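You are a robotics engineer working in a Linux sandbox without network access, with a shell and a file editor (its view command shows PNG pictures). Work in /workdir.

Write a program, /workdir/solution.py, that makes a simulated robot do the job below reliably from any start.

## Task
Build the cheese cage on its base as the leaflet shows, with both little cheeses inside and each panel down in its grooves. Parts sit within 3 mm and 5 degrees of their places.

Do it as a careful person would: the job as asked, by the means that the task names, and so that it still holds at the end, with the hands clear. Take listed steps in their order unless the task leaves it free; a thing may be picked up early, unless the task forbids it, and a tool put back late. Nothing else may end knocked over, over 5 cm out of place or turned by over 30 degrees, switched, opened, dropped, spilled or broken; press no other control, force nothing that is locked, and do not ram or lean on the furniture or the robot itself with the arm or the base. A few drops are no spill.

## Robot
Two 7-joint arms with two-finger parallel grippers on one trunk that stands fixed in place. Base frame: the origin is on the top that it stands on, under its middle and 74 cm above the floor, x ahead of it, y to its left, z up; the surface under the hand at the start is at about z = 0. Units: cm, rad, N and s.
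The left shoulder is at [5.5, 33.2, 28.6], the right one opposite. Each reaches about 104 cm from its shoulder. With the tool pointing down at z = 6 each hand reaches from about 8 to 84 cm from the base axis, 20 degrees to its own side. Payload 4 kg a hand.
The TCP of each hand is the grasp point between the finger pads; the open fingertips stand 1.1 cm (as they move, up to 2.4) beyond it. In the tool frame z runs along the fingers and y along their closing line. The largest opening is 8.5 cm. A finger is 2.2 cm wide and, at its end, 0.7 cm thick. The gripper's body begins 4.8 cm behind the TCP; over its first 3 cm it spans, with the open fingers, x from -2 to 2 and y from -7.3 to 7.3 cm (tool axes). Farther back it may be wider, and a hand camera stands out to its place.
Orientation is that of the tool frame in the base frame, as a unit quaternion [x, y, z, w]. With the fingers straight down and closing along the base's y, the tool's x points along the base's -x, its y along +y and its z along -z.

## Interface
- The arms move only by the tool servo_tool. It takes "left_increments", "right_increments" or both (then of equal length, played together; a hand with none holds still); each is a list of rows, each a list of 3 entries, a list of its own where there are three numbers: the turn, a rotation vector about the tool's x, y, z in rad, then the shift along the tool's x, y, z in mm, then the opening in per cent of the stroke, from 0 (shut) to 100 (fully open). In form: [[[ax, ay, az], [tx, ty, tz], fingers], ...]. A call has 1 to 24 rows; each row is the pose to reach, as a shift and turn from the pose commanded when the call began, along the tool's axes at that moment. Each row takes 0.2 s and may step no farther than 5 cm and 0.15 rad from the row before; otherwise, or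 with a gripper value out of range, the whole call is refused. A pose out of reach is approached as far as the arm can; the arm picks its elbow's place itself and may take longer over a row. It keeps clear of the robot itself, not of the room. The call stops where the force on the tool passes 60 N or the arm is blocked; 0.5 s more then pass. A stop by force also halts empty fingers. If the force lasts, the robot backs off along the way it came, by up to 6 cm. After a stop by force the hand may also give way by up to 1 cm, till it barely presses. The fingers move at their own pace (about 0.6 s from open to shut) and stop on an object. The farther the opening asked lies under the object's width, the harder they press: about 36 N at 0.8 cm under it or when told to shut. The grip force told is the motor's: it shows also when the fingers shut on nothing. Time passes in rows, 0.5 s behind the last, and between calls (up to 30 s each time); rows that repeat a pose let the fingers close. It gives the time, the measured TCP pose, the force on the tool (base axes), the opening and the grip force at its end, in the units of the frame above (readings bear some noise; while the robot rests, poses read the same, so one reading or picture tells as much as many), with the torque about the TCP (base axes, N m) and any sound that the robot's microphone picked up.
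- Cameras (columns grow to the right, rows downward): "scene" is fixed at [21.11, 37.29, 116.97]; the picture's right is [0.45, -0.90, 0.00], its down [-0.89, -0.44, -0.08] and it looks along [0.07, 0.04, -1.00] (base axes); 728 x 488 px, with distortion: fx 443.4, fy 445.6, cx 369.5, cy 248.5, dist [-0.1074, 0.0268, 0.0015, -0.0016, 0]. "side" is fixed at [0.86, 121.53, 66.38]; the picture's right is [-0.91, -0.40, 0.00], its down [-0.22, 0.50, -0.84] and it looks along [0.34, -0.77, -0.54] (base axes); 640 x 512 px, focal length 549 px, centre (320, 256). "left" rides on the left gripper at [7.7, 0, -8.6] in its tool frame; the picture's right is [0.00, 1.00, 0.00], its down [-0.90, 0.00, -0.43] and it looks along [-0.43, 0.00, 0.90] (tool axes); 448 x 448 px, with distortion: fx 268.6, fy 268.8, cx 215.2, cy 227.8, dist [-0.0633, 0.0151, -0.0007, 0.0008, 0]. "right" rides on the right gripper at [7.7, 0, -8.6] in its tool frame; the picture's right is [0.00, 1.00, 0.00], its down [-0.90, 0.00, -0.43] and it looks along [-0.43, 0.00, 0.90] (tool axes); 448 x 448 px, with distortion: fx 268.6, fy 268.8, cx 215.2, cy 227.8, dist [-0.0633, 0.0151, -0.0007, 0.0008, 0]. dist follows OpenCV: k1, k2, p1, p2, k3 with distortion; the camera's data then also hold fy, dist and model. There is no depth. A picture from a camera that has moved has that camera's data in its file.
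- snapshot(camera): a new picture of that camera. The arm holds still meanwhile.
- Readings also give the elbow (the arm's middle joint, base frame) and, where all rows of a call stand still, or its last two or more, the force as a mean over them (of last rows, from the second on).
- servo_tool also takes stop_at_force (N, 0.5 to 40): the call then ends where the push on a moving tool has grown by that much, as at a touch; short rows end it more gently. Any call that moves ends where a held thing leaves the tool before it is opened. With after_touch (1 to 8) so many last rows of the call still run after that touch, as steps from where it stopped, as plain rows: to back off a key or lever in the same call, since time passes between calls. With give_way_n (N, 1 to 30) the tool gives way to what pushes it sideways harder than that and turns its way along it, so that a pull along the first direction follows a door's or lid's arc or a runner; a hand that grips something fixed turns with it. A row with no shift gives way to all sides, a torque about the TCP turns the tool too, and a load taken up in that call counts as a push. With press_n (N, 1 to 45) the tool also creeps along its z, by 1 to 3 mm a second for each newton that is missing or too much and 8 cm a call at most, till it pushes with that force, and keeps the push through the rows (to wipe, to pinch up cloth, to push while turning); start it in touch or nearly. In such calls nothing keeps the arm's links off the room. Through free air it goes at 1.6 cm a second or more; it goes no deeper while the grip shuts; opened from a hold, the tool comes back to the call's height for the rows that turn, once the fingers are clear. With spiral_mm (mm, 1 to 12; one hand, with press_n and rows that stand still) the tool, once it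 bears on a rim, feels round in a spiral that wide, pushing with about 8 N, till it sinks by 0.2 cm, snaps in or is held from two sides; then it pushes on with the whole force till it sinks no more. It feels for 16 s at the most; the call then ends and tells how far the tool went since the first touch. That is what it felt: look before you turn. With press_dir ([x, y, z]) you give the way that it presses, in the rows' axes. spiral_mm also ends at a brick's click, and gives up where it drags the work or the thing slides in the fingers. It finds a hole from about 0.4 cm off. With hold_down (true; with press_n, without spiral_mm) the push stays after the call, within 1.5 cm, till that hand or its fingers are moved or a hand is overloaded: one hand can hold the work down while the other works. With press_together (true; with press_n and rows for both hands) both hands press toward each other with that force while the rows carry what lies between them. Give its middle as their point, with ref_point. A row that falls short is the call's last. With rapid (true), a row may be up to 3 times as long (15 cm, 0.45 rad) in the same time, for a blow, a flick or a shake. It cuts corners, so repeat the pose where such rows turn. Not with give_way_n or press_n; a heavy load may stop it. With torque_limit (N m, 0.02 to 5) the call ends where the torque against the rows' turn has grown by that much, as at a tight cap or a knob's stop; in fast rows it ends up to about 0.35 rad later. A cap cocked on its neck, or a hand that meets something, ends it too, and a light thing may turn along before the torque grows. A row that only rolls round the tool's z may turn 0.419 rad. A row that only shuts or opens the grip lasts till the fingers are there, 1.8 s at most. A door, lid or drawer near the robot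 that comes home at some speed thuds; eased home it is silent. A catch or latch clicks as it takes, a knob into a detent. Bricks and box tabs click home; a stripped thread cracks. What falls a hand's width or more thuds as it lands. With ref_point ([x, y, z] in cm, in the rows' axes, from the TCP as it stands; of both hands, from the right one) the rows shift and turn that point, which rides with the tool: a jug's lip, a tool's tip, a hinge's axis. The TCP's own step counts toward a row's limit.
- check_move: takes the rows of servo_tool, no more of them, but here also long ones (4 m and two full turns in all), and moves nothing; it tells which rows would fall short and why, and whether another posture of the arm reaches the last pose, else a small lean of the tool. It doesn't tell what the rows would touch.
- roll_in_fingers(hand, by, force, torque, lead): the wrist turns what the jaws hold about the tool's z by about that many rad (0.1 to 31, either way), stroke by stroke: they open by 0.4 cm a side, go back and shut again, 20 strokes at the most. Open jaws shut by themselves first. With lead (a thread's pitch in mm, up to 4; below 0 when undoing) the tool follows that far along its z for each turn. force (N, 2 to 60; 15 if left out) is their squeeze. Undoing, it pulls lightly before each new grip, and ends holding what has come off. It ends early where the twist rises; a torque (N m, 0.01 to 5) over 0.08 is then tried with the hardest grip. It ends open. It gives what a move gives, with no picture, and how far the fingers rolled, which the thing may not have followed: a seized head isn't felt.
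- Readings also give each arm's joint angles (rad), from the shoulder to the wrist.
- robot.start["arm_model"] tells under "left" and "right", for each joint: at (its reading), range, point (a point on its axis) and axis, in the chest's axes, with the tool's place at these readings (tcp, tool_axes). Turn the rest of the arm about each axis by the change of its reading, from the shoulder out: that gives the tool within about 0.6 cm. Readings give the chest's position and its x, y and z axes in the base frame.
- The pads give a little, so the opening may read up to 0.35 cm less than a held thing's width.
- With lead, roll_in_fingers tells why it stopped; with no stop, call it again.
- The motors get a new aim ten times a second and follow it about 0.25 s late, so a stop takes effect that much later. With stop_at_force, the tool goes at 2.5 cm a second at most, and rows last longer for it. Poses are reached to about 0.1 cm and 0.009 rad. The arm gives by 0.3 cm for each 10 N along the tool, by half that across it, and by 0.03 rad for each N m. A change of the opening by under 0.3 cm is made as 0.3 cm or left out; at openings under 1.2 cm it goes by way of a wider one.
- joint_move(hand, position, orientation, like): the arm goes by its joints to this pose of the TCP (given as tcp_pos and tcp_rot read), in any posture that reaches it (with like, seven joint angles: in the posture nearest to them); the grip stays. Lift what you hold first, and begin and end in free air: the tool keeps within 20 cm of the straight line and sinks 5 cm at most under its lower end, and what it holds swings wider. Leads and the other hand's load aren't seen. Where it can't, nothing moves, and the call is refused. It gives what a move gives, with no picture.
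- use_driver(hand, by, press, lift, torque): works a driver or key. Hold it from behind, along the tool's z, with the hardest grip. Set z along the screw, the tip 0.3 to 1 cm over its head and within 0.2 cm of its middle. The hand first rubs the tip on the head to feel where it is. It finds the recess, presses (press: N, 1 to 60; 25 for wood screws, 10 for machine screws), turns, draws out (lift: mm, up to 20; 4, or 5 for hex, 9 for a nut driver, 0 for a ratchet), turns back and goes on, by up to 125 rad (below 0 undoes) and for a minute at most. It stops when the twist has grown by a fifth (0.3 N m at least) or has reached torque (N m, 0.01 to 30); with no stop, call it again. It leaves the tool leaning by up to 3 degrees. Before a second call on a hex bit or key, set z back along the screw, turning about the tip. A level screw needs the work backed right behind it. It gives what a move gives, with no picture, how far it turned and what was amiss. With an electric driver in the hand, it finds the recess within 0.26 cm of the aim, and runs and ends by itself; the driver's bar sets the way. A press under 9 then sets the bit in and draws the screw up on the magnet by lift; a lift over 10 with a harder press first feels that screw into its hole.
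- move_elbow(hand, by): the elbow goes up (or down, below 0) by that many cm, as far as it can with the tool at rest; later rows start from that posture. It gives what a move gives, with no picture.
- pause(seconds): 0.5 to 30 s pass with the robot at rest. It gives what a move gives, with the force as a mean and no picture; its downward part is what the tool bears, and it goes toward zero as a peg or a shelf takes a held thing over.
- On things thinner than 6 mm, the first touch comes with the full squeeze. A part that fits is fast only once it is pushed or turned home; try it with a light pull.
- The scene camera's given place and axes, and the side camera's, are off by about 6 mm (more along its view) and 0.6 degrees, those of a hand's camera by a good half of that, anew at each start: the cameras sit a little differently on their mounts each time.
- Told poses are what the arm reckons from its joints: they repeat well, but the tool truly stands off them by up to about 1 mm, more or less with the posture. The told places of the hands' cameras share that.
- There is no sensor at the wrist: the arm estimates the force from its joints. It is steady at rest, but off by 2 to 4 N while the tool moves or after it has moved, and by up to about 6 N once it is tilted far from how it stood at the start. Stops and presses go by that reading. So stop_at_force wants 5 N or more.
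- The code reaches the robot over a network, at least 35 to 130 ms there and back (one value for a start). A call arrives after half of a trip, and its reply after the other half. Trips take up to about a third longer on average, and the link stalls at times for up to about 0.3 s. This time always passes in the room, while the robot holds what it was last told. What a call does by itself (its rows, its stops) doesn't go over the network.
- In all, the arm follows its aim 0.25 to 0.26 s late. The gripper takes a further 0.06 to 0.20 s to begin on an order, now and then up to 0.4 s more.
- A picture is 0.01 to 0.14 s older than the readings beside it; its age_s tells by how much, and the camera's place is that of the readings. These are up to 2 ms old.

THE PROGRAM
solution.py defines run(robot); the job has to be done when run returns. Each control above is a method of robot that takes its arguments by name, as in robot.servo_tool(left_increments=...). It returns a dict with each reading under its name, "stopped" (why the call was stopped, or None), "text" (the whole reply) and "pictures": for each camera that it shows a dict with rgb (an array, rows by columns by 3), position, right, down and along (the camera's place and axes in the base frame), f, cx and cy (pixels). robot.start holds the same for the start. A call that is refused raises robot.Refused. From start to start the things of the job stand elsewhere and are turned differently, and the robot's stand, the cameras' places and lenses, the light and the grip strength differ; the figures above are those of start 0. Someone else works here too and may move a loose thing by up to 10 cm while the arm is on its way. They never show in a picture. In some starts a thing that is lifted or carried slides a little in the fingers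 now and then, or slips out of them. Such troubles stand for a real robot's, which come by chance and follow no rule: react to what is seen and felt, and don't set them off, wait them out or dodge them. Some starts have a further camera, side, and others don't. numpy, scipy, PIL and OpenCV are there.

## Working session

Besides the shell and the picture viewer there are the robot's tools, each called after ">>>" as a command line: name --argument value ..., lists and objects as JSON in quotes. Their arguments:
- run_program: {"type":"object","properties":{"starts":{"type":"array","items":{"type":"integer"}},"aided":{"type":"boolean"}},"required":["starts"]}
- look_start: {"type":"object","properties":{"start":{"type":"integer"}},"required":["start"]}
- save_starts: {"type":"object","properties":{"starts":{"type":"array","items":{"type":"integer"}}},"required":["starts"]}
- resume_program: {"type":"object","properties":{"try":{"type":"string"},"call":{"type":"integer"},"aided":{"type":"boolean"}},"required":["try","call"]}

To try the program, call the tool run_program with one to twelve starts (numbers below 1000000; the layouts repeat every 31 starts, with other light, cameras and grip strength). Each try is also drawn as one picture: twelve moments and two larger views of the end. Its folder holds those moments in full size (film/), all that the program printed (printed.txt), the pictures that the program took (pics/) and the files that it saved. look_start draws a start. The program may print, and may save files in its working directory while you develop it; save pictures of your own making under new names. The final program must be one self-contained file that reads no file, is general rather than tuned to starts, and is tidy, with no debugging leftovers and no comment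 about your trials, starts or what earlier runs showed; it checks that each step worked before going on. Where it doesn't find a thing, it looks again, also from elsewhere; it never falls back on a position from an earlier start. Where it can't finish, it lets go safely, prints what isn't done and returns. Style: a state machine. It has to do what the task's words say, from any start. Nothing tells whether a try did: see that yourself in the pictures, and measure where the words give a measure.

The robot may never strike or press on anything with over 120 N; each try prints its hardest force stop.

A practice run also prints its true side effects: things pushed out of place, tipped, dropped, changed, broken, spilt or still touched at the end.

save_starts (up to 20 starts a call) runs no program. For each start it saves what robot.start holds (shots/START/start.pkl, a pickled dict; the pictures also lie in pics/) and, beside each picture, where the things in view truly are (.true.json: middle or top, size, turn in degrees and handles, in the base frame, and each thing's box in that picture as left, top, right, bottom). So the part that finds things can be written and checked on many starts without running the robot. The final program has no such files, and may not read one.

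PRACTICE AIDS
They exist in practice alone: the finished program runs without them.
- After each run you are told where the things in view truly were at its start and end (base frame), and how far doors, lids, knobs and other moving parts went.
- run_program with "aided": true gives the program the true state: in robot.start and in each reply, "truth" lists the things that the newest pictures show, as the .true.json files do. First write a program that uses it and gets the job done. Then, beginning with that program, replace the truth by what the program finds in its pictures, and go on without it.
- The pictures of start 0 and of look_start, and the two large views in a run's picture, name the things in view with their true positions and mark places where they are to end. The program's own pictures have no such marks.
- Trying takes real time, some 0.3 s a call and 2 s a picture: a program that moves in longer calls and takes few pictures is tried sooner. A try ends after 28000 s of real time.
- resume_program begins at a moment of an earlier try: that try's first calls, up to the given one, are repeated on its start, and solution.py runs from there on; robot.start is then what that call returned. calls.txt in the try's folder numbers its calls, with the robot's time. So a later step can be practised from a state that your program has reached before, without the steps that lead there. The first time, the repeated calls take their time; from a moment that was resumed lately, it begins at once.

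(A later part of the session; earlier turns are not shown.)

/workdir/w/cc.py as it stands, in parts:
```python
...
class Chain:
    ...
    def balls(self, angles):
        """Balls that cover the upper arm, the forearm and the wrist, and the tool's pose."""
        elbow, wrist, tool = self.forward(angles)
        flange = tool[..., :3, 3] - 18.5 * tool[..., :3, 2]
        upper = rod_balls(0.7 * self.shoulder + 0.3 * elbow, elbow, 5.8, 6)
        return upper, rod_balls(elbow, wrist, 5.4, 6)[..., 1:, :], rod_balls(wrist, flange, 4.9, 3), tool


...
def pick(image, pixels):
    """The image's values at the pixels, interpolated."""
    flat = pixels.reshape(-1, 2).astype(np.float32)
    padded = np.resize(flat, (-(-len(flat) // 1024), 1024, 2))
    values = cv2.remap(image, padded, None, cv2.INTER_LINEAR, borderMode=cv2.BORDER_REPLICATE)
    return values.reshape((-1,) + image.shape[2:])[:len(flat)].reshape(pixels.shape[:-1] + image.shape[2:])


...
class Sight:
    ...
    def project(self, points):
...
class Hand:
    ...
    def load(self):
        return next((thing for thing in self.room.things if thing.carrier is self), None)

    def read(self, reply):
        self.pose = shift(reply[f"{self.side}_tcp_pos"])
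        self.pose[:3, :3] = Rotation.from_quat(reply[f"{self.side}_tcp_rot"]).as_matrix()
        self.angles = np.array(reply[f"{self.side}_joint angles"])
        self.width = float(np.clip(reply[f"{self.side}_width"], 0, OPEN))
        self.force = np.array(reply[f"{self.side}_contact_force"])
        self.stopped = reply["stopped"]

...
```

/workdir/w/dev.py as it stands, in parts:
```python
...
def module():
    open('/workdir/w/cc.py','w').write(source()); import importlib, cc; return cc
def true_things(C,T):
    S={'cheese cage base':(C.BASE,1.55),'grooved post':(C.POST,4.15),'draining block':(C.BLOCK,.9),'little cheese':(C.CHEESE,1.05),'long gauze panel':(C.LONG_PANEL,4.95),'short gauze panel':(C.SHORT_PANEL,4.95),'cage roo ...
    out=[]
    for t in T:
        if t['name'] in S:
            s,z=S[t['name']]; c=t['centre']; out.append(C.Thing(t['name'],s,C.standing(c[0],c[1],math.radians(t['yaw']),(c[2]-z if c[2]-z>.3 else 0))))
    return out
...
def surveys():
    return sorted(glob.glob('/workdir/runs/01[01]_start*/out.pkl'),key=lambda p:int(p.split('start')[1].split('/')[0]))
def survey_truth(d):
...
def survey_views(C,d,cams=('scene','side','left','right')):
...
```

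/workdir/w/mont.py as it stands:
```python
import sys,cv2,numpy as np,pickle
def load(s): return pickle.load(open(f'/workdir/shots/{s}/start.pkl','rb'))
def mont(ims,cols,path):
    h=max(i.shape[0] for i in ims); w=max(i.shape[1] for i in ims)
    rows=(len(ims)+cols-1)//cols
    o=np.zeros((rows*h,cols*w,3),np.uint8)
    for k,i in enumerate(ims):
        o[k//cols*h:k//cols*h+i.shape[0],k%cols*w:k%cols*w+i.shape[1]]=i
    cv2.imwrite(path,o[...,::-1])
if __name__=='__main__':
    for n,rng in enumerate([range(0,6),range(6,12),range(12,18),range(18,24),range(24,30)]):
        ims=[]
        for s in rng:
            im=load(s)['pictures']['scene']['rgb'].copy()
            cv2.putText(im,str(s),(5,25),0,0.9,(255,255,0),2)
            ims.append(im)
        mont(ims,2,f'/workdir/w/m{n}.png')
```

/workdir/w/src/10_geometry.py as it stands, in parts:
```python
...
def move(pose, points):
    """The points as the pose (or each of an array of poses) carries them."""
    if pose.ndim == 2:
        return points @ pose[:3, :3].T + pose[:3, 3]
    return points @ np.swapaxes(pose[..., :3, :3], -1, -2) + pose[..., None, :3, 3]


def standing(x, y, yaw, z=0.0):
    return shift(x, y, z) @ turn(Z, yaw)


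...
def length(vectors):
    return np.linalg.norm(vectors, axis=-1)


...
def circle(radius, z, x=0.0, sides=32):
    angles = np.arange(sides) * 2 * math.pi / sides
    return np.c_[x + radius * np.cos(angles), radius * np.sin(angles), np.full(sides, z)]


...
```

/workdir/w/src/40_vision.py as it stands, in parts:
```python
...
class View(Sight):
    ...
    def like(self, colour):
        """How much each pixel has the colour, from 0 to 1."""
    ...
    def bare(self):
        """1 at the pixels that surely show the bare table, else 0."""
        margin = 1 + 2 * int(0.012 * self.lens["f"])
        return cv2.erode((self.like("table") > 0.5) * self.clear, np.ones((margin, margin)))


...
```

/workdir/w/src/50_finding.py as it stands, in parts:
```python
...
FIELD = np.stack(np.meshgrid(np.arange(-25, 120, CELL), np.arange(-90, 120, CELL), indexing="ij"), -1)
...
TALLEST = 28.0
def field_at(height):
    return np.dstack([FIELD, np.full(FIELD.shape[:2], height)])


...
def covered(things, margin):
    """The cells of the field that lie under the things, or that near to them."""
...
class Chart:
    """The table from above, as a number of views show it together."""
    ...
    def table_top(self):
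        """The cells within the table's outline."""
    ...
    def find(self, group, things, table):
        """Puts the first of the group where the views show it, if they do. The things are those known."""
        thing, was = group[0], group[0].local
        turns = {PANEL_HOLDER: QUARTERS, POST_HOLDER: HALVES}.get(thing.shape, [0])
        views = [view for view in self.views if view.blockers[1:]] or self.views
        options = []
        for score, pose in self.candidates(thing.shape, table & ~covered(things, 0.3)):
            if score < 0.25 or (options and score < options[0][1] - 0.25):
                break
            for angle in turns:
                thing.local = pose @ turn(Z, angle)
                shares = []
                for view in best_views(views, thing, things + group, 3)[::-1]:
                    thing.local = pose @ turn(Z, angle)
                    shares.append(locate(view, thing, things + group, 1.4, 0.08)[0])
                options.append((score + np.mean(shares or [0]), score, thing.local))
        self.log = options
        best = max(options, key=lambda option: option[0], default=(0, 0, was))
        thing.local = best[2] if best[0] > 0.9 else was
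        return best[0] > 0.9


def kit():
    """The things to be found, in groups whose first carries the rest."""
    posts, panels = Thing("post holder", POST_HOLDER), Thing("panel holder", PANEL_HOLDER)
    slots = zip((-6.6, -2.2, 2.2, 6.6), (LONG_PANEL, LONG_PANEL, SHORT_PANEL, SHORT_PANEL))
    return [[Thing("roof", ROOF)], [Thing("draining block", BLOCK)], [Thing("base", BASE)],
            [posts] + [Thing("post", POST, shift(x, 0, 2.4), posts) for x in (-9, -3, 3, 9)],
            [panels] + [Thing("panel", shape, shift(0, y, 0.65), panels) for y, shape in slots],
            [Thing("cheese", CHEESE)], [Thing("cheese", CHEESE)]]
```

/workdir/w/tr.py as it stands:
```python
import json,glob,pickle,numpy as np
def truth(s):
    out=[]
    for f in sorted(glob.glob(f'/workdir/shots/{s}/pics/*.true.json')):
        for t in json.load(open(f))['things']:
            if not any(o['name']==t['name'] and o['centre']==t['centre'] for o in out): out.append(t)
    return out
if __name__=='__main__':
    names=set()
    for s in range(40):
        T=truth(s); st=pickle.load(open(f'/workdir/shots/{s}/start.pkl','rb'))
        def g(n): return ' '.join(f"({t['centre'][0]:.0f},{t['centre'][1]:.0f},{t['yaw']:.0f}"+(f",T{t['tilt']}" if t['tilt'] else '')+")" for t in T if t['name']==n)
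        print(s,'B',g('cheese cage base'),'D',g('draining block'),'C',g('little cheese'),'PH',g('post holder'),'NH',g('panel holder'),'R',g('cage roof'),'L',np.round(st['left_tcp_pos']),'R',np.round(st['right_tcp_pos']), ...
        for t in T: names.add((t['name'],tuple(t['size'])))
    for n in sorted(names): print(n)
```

```bash
cd /workdir/w; python3 - <<'E'
p='src/50_finding.py'; s=open(p).read()
s=s.replace('''def kit():''','''    def heights(self, things):
        """How high something besides the things may stand on each cell, as far as bare table shows past it."""
        unknown = (self.votes < 1.5) & ~covered(things, 2.5)
        heights = unknown * 1.0
        for height in np.arange(2, TALLEST + 1, 2):
            points = field_at(height - 1)[unknown]
            hidden = np.all([pick(view.bare, view.project(points)) < 0.5 for view in self.views], axis=0)
            heights[unknown] = np.where(hidden, height, heights[unknown])
        return cv2.morphologyEx(heights, cv2.MORPH_OPEN, np.ones((3, 3)))


class Relief:
    """Heights over the field, as an obstacle."""

    def __init__(self, heights):
        inside = np.arange(0, TALLEST + 12) < heights[::2, ::2, None]
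        self.depths = distance_transform_edt(~inside) - distance_transform_edt(inside) if inside.any() else 99 + inside

    def gaps(self, balls):
        cells = np.moveaxis(balls[..., :3] - (*FIELD[0, 0], 0), -1, 0)
        return map_coordinates(self.depths, cells, order=1, mode="nearest") - balls[..., 3]


def kit():''').replace('''        return best[0] > 0.9


    def heights''','''        return best[0] > 0.9

    def heights''').replace("> 0.9","> 1.2")
open(p,'w').write(s)
E
cat > t11.py <<'E'
from dev import *
import time
C=module(); ims=[]
for p in surveys()[:12]:
    d=pickle.load(open(p,'rb')); V,M=survey_views(C,d,('scene','left','right')); T=true_things(C,survey_truth(d))
    t0=time.time()
    ch=C.Chart(V); top=ch.table_top(); H=ch.heights(T); t1=time.time(); R=C.Relief(H*top); print(t1-t0,time.time()-t1)
    im=cv2.applyColorMap(np.uint8(H*9),cv2.COLORMAP_TURBO)[...,::-1].copy(); im[H==0]=255; im[~top]=im[~top]//2; im[C.covered(T,0)]=(150,150,150)
    ims.append(im[::-1,::-1].copy())
mont(ims,4,'a.png')
E
python3 t11.py | tail -1
```

```text
0.8426387310028076 0.19382858276367188
```

View /workdir/w/a.png

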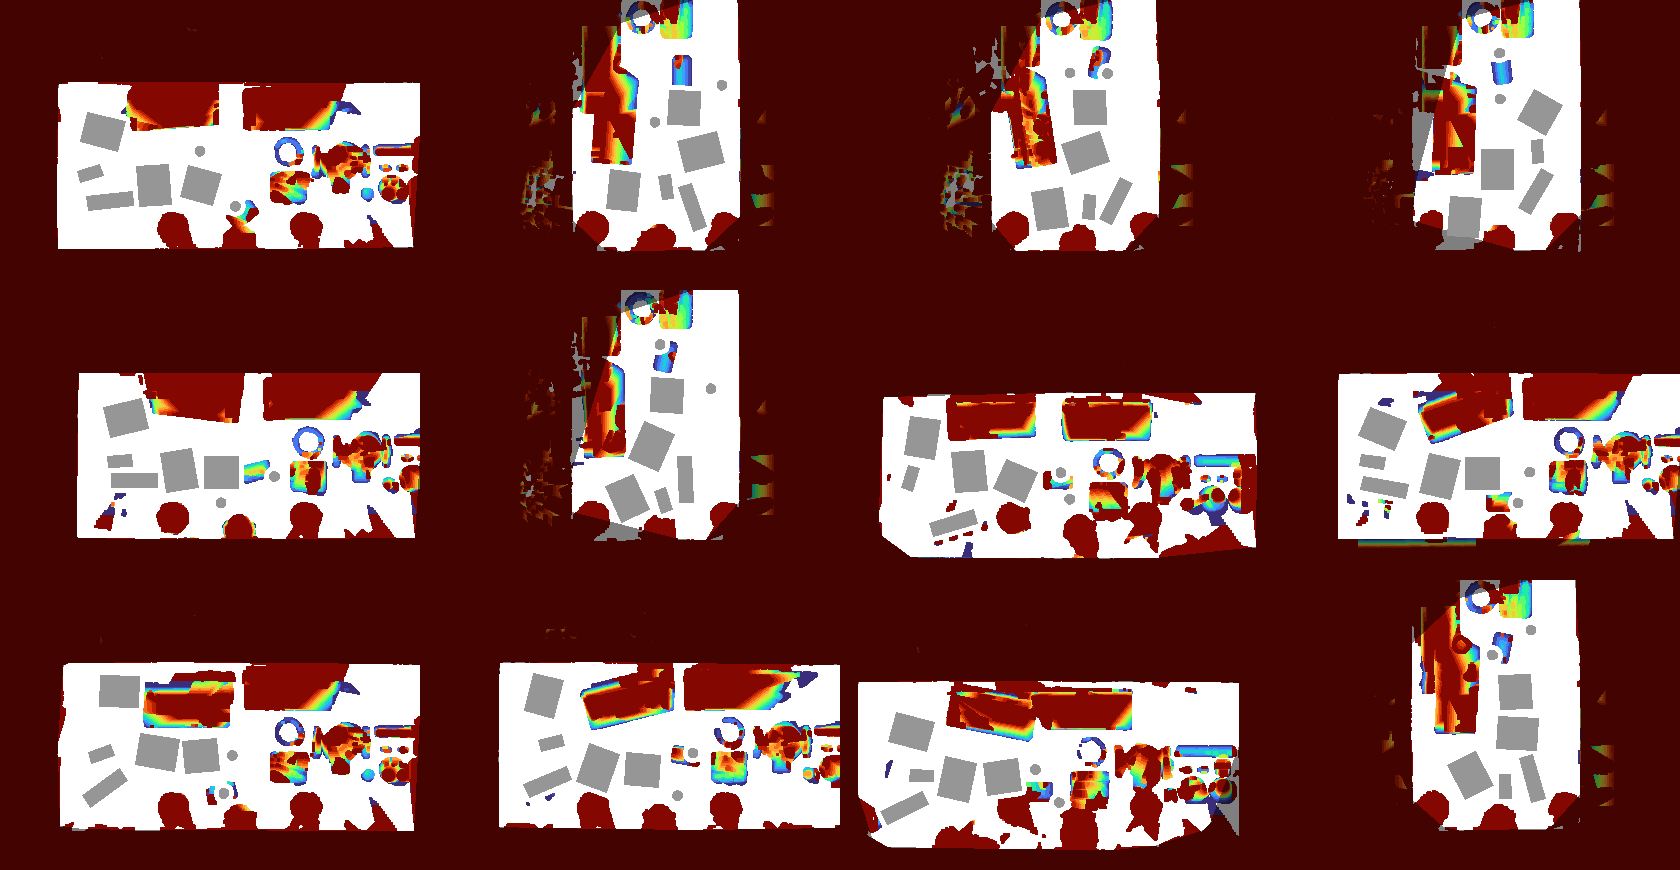

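```bash
cd /workdir/w; python3 - <<'E'
p='src/50_finding.py'; s=open(p).read()
i=s.index("        unknown = (self.votes < 1.5)"); j=s.index("class Relief")
s=s[:i]+'''        unknown = np.uint8((self.votes < 0.5) & ~covered(things, 2.5))
        unknown = cv2.morphologyEx(unknown, cv2.MORPH_OPEN, np.ones((3, 3)))
        solid = cv2.morphologyEx(unknown, cv2.MORPH_CLOSE, np.ones((7, 7))) > 0
        heights = np.zeros(solid.shape)
        for height in np.arange(2, TALLEST + 1, 2):
            heights[solid] = height
            points = field_at(height)[solid]
            solid[solid] = np.all([pick(view.bare, view.project(points)) < 0.5 for view in self.views], axis=0)
        return cv2.morphologyEx(heights, cv2.MORPH_CLOSE, np.ones((9, 9)))


'''+s[j:]
open(p,'w').write(s)
E
python3 t11.py | tail -1
```

```text
0.7518868446350098 0.160508394241333
```

View /workdir/w/a.png

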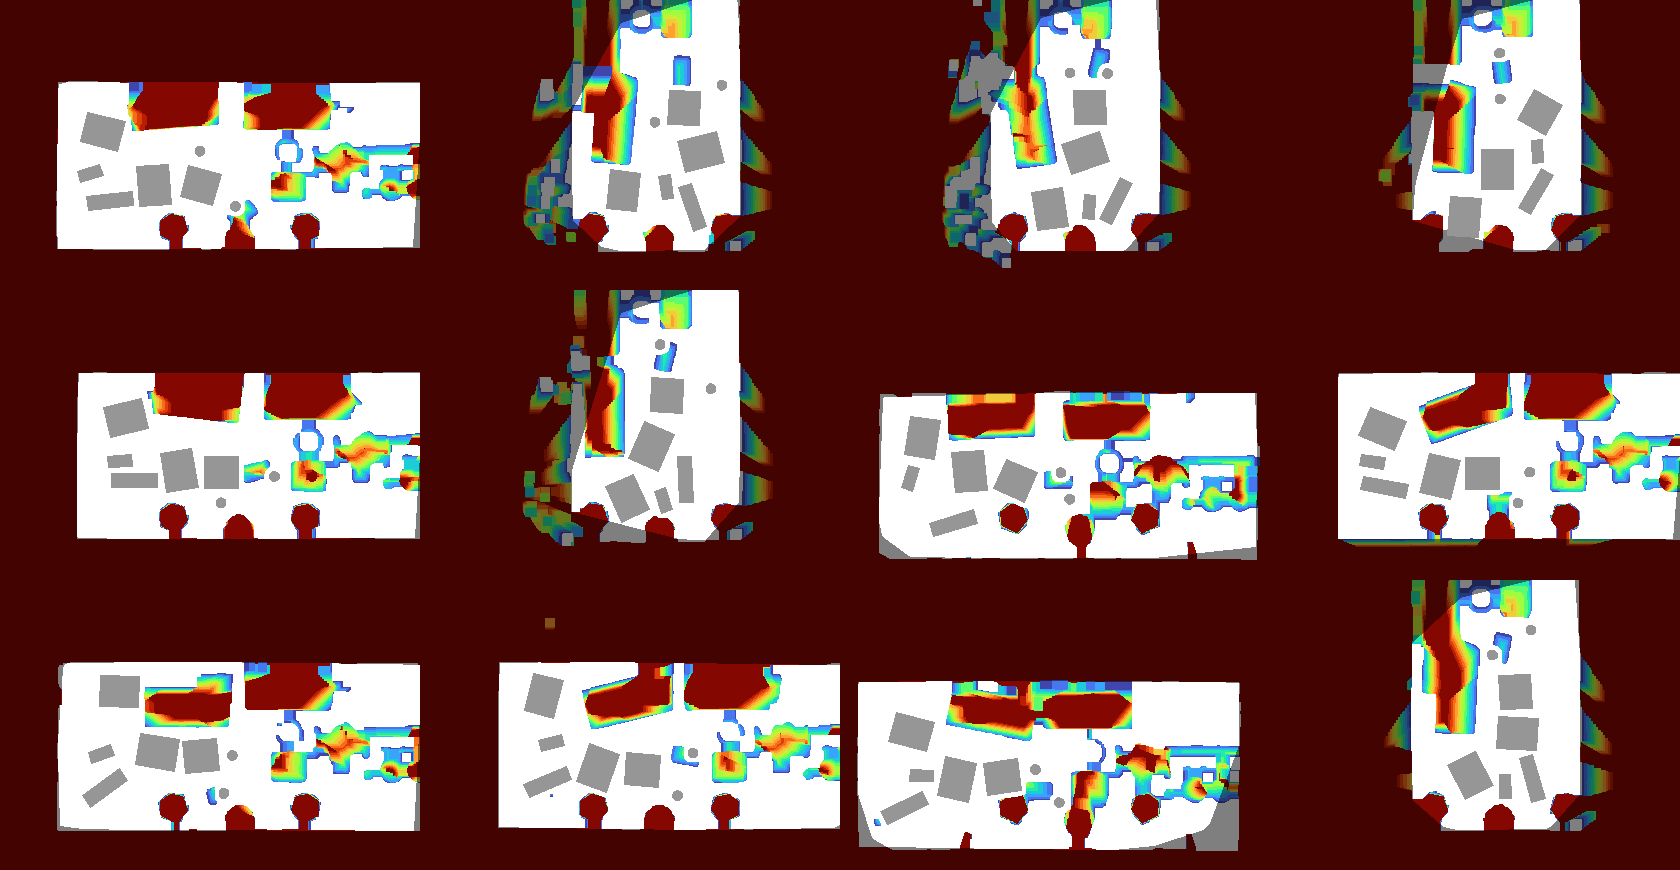

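```bash
cd /workdir/w; python3 - <<'E'
p='src/40_vision.py'; s=open(p).read()
s=s.replace('''cv2.erode((self.like("table") > 0.5) * self.clear,''','''cv2.erode((self.like("table") > 0.55) * (self.clipped < 0.5) * self.clear,''')
open(p,'w').write(s)
p='src/50_finding.py'; s=open(p).read()
s=s.replace('''        return cv2.morphologyEx(heights, cv2.MORPH_CLOSE, np.ones((9, 9)))
''','''        tall = cv2.dilate(heights * (heights > 18), cv2.getStructuringElement(cv2.MORPH_ELLIPSE, (21, 21)))
        return np.maximum(heights, tall * (heights > 0))
''')
s=s.replace('''    def heights(self, things):
        """How high something besides the things may stand on each cell, as far as bare table shows past it."""
        unknown = np.uint8((self.votes < 0.5) & ~covered(things, 2.5))
''','''    def heights(self, cells):
        """How high something may stand on each of the cells, as far as bare table shows past it."""
        unknown = np.uint8((self.votes < 0.5) & cells)
''')
open(p,'w').write(s)
E
cat > t11.py <<'E'
from dev import *
import time
C=module(); ims=[]; over=[]
for p in surveys()[:12]:
    d=pickle.load(open(p,'rb')); V,M=survey_views(C,d,('scene','left','right')); TT=survey_truth(d); T=true_things(C,TT)
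    ch=C.Chart(V); top=ch.table_top(); feet=np.min([C.length(C.FIELD-f) for f in ((0,0),(6,33),(6,-33))],0)<9
    H=ch.heights(top&~C.covered(T,2.5)&~feet); R=C.Relief(H); R2=C.Relief(np.where(top,H,28))
    line=p.split('/')[3]
    for t in TT:
        if t['name']=='leaflet':
            pts=C.move(C.standing(*t['centre'][:2],math.radians(t['yaw'])),np.array([[x,-9.65+9.5*f,26.5*f] for x in np.arange(-21,21.1,1) for f in np.arange(.1,1.01,.1)]))
            g=R.gaps(np.c_[pts,0*pts[:,0]]); g2=R2.gaps(np.c_[pts,0*pts[:,0]])
            line+=' | (%.0f,%.0f) worst %.1f / %.1f, %.0f%% out'%(*t['centre'][:2],g.max(),g2.max(),100*(g>1).mean())
            if len(over)<4 and abs(t['centre'][0]-15)>1:
                for v in V:
                    if v.cam=='scene':
                        im=v.lens['rgb'].copy()
                        for q in v.project(pts[9::10]): cv2.circle(im,tuple(int(a) for a in q),1,(255,0,0),-1)
                        over.append(im)
    print(line)
    im=cv2.applyColorMap(np.uint8(H*9),cv2.COLORMAP_TURBO)[...,::-1].copy(); im[H==0]=255; im[~top]=im[~top]//2; im[C.covered(T,0)]=(150,150,150)
    ims.append(im[::-1,::-1].copy())
mont([cv2.resize(i,None,fx=.75,fy=.75) for i in ims]+[cv2.resize(i,(315,217),interpolation=cv2.INTER_AREA) for i in over],4,'a.png')
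E
python3 t11.py
```

```text
010_start93 | (66,32) worst -0.9 / -0.9, 0% out | (65,-24) worst -0.5 / -0.5, 0% out
010_start94 | (15,58) worst 56.3 / -1.5, 100% out | (60,22) worst 0.5 / 0.5, 0% out
011_start97 | (15,58) worst 55.2 / -1.5, 100% out | (58,24) worst 1.8 / 1.8, 3% out
011_start98 | (15,58) worst 52.4 / -1.5, 100% out | (55,23) worst 1.3 / 1.3, 0% out
011_start99 | (65,21) worst -0.7 / -0.7, 0% out | (65,-34) worst -0.5 / -0.5, 0% out
011_start100 | (15,58) worst 51.5 / -1.5, 100% out | (58,27) worst -0.6 / -0.6, 0% out
011_start105 | (56,44) worst -0.3 / -0.3, 0% out
011_start112 | (65,-34) worst 0.9 / 0.9, 0% out
011_start117 | (56,26) worst 1.0 / 1.0, 0% out | (65,-24) worst 0.7 / 0.7, 0% out
011_start120 | (65,-34) worst -1.0 / -1.0, 0% out
011_start121 | (53,44) worst 0.0 / 0.0, 0% out
011_start123 | (15,58) worst 60.9 / -1.5, 100% out
```

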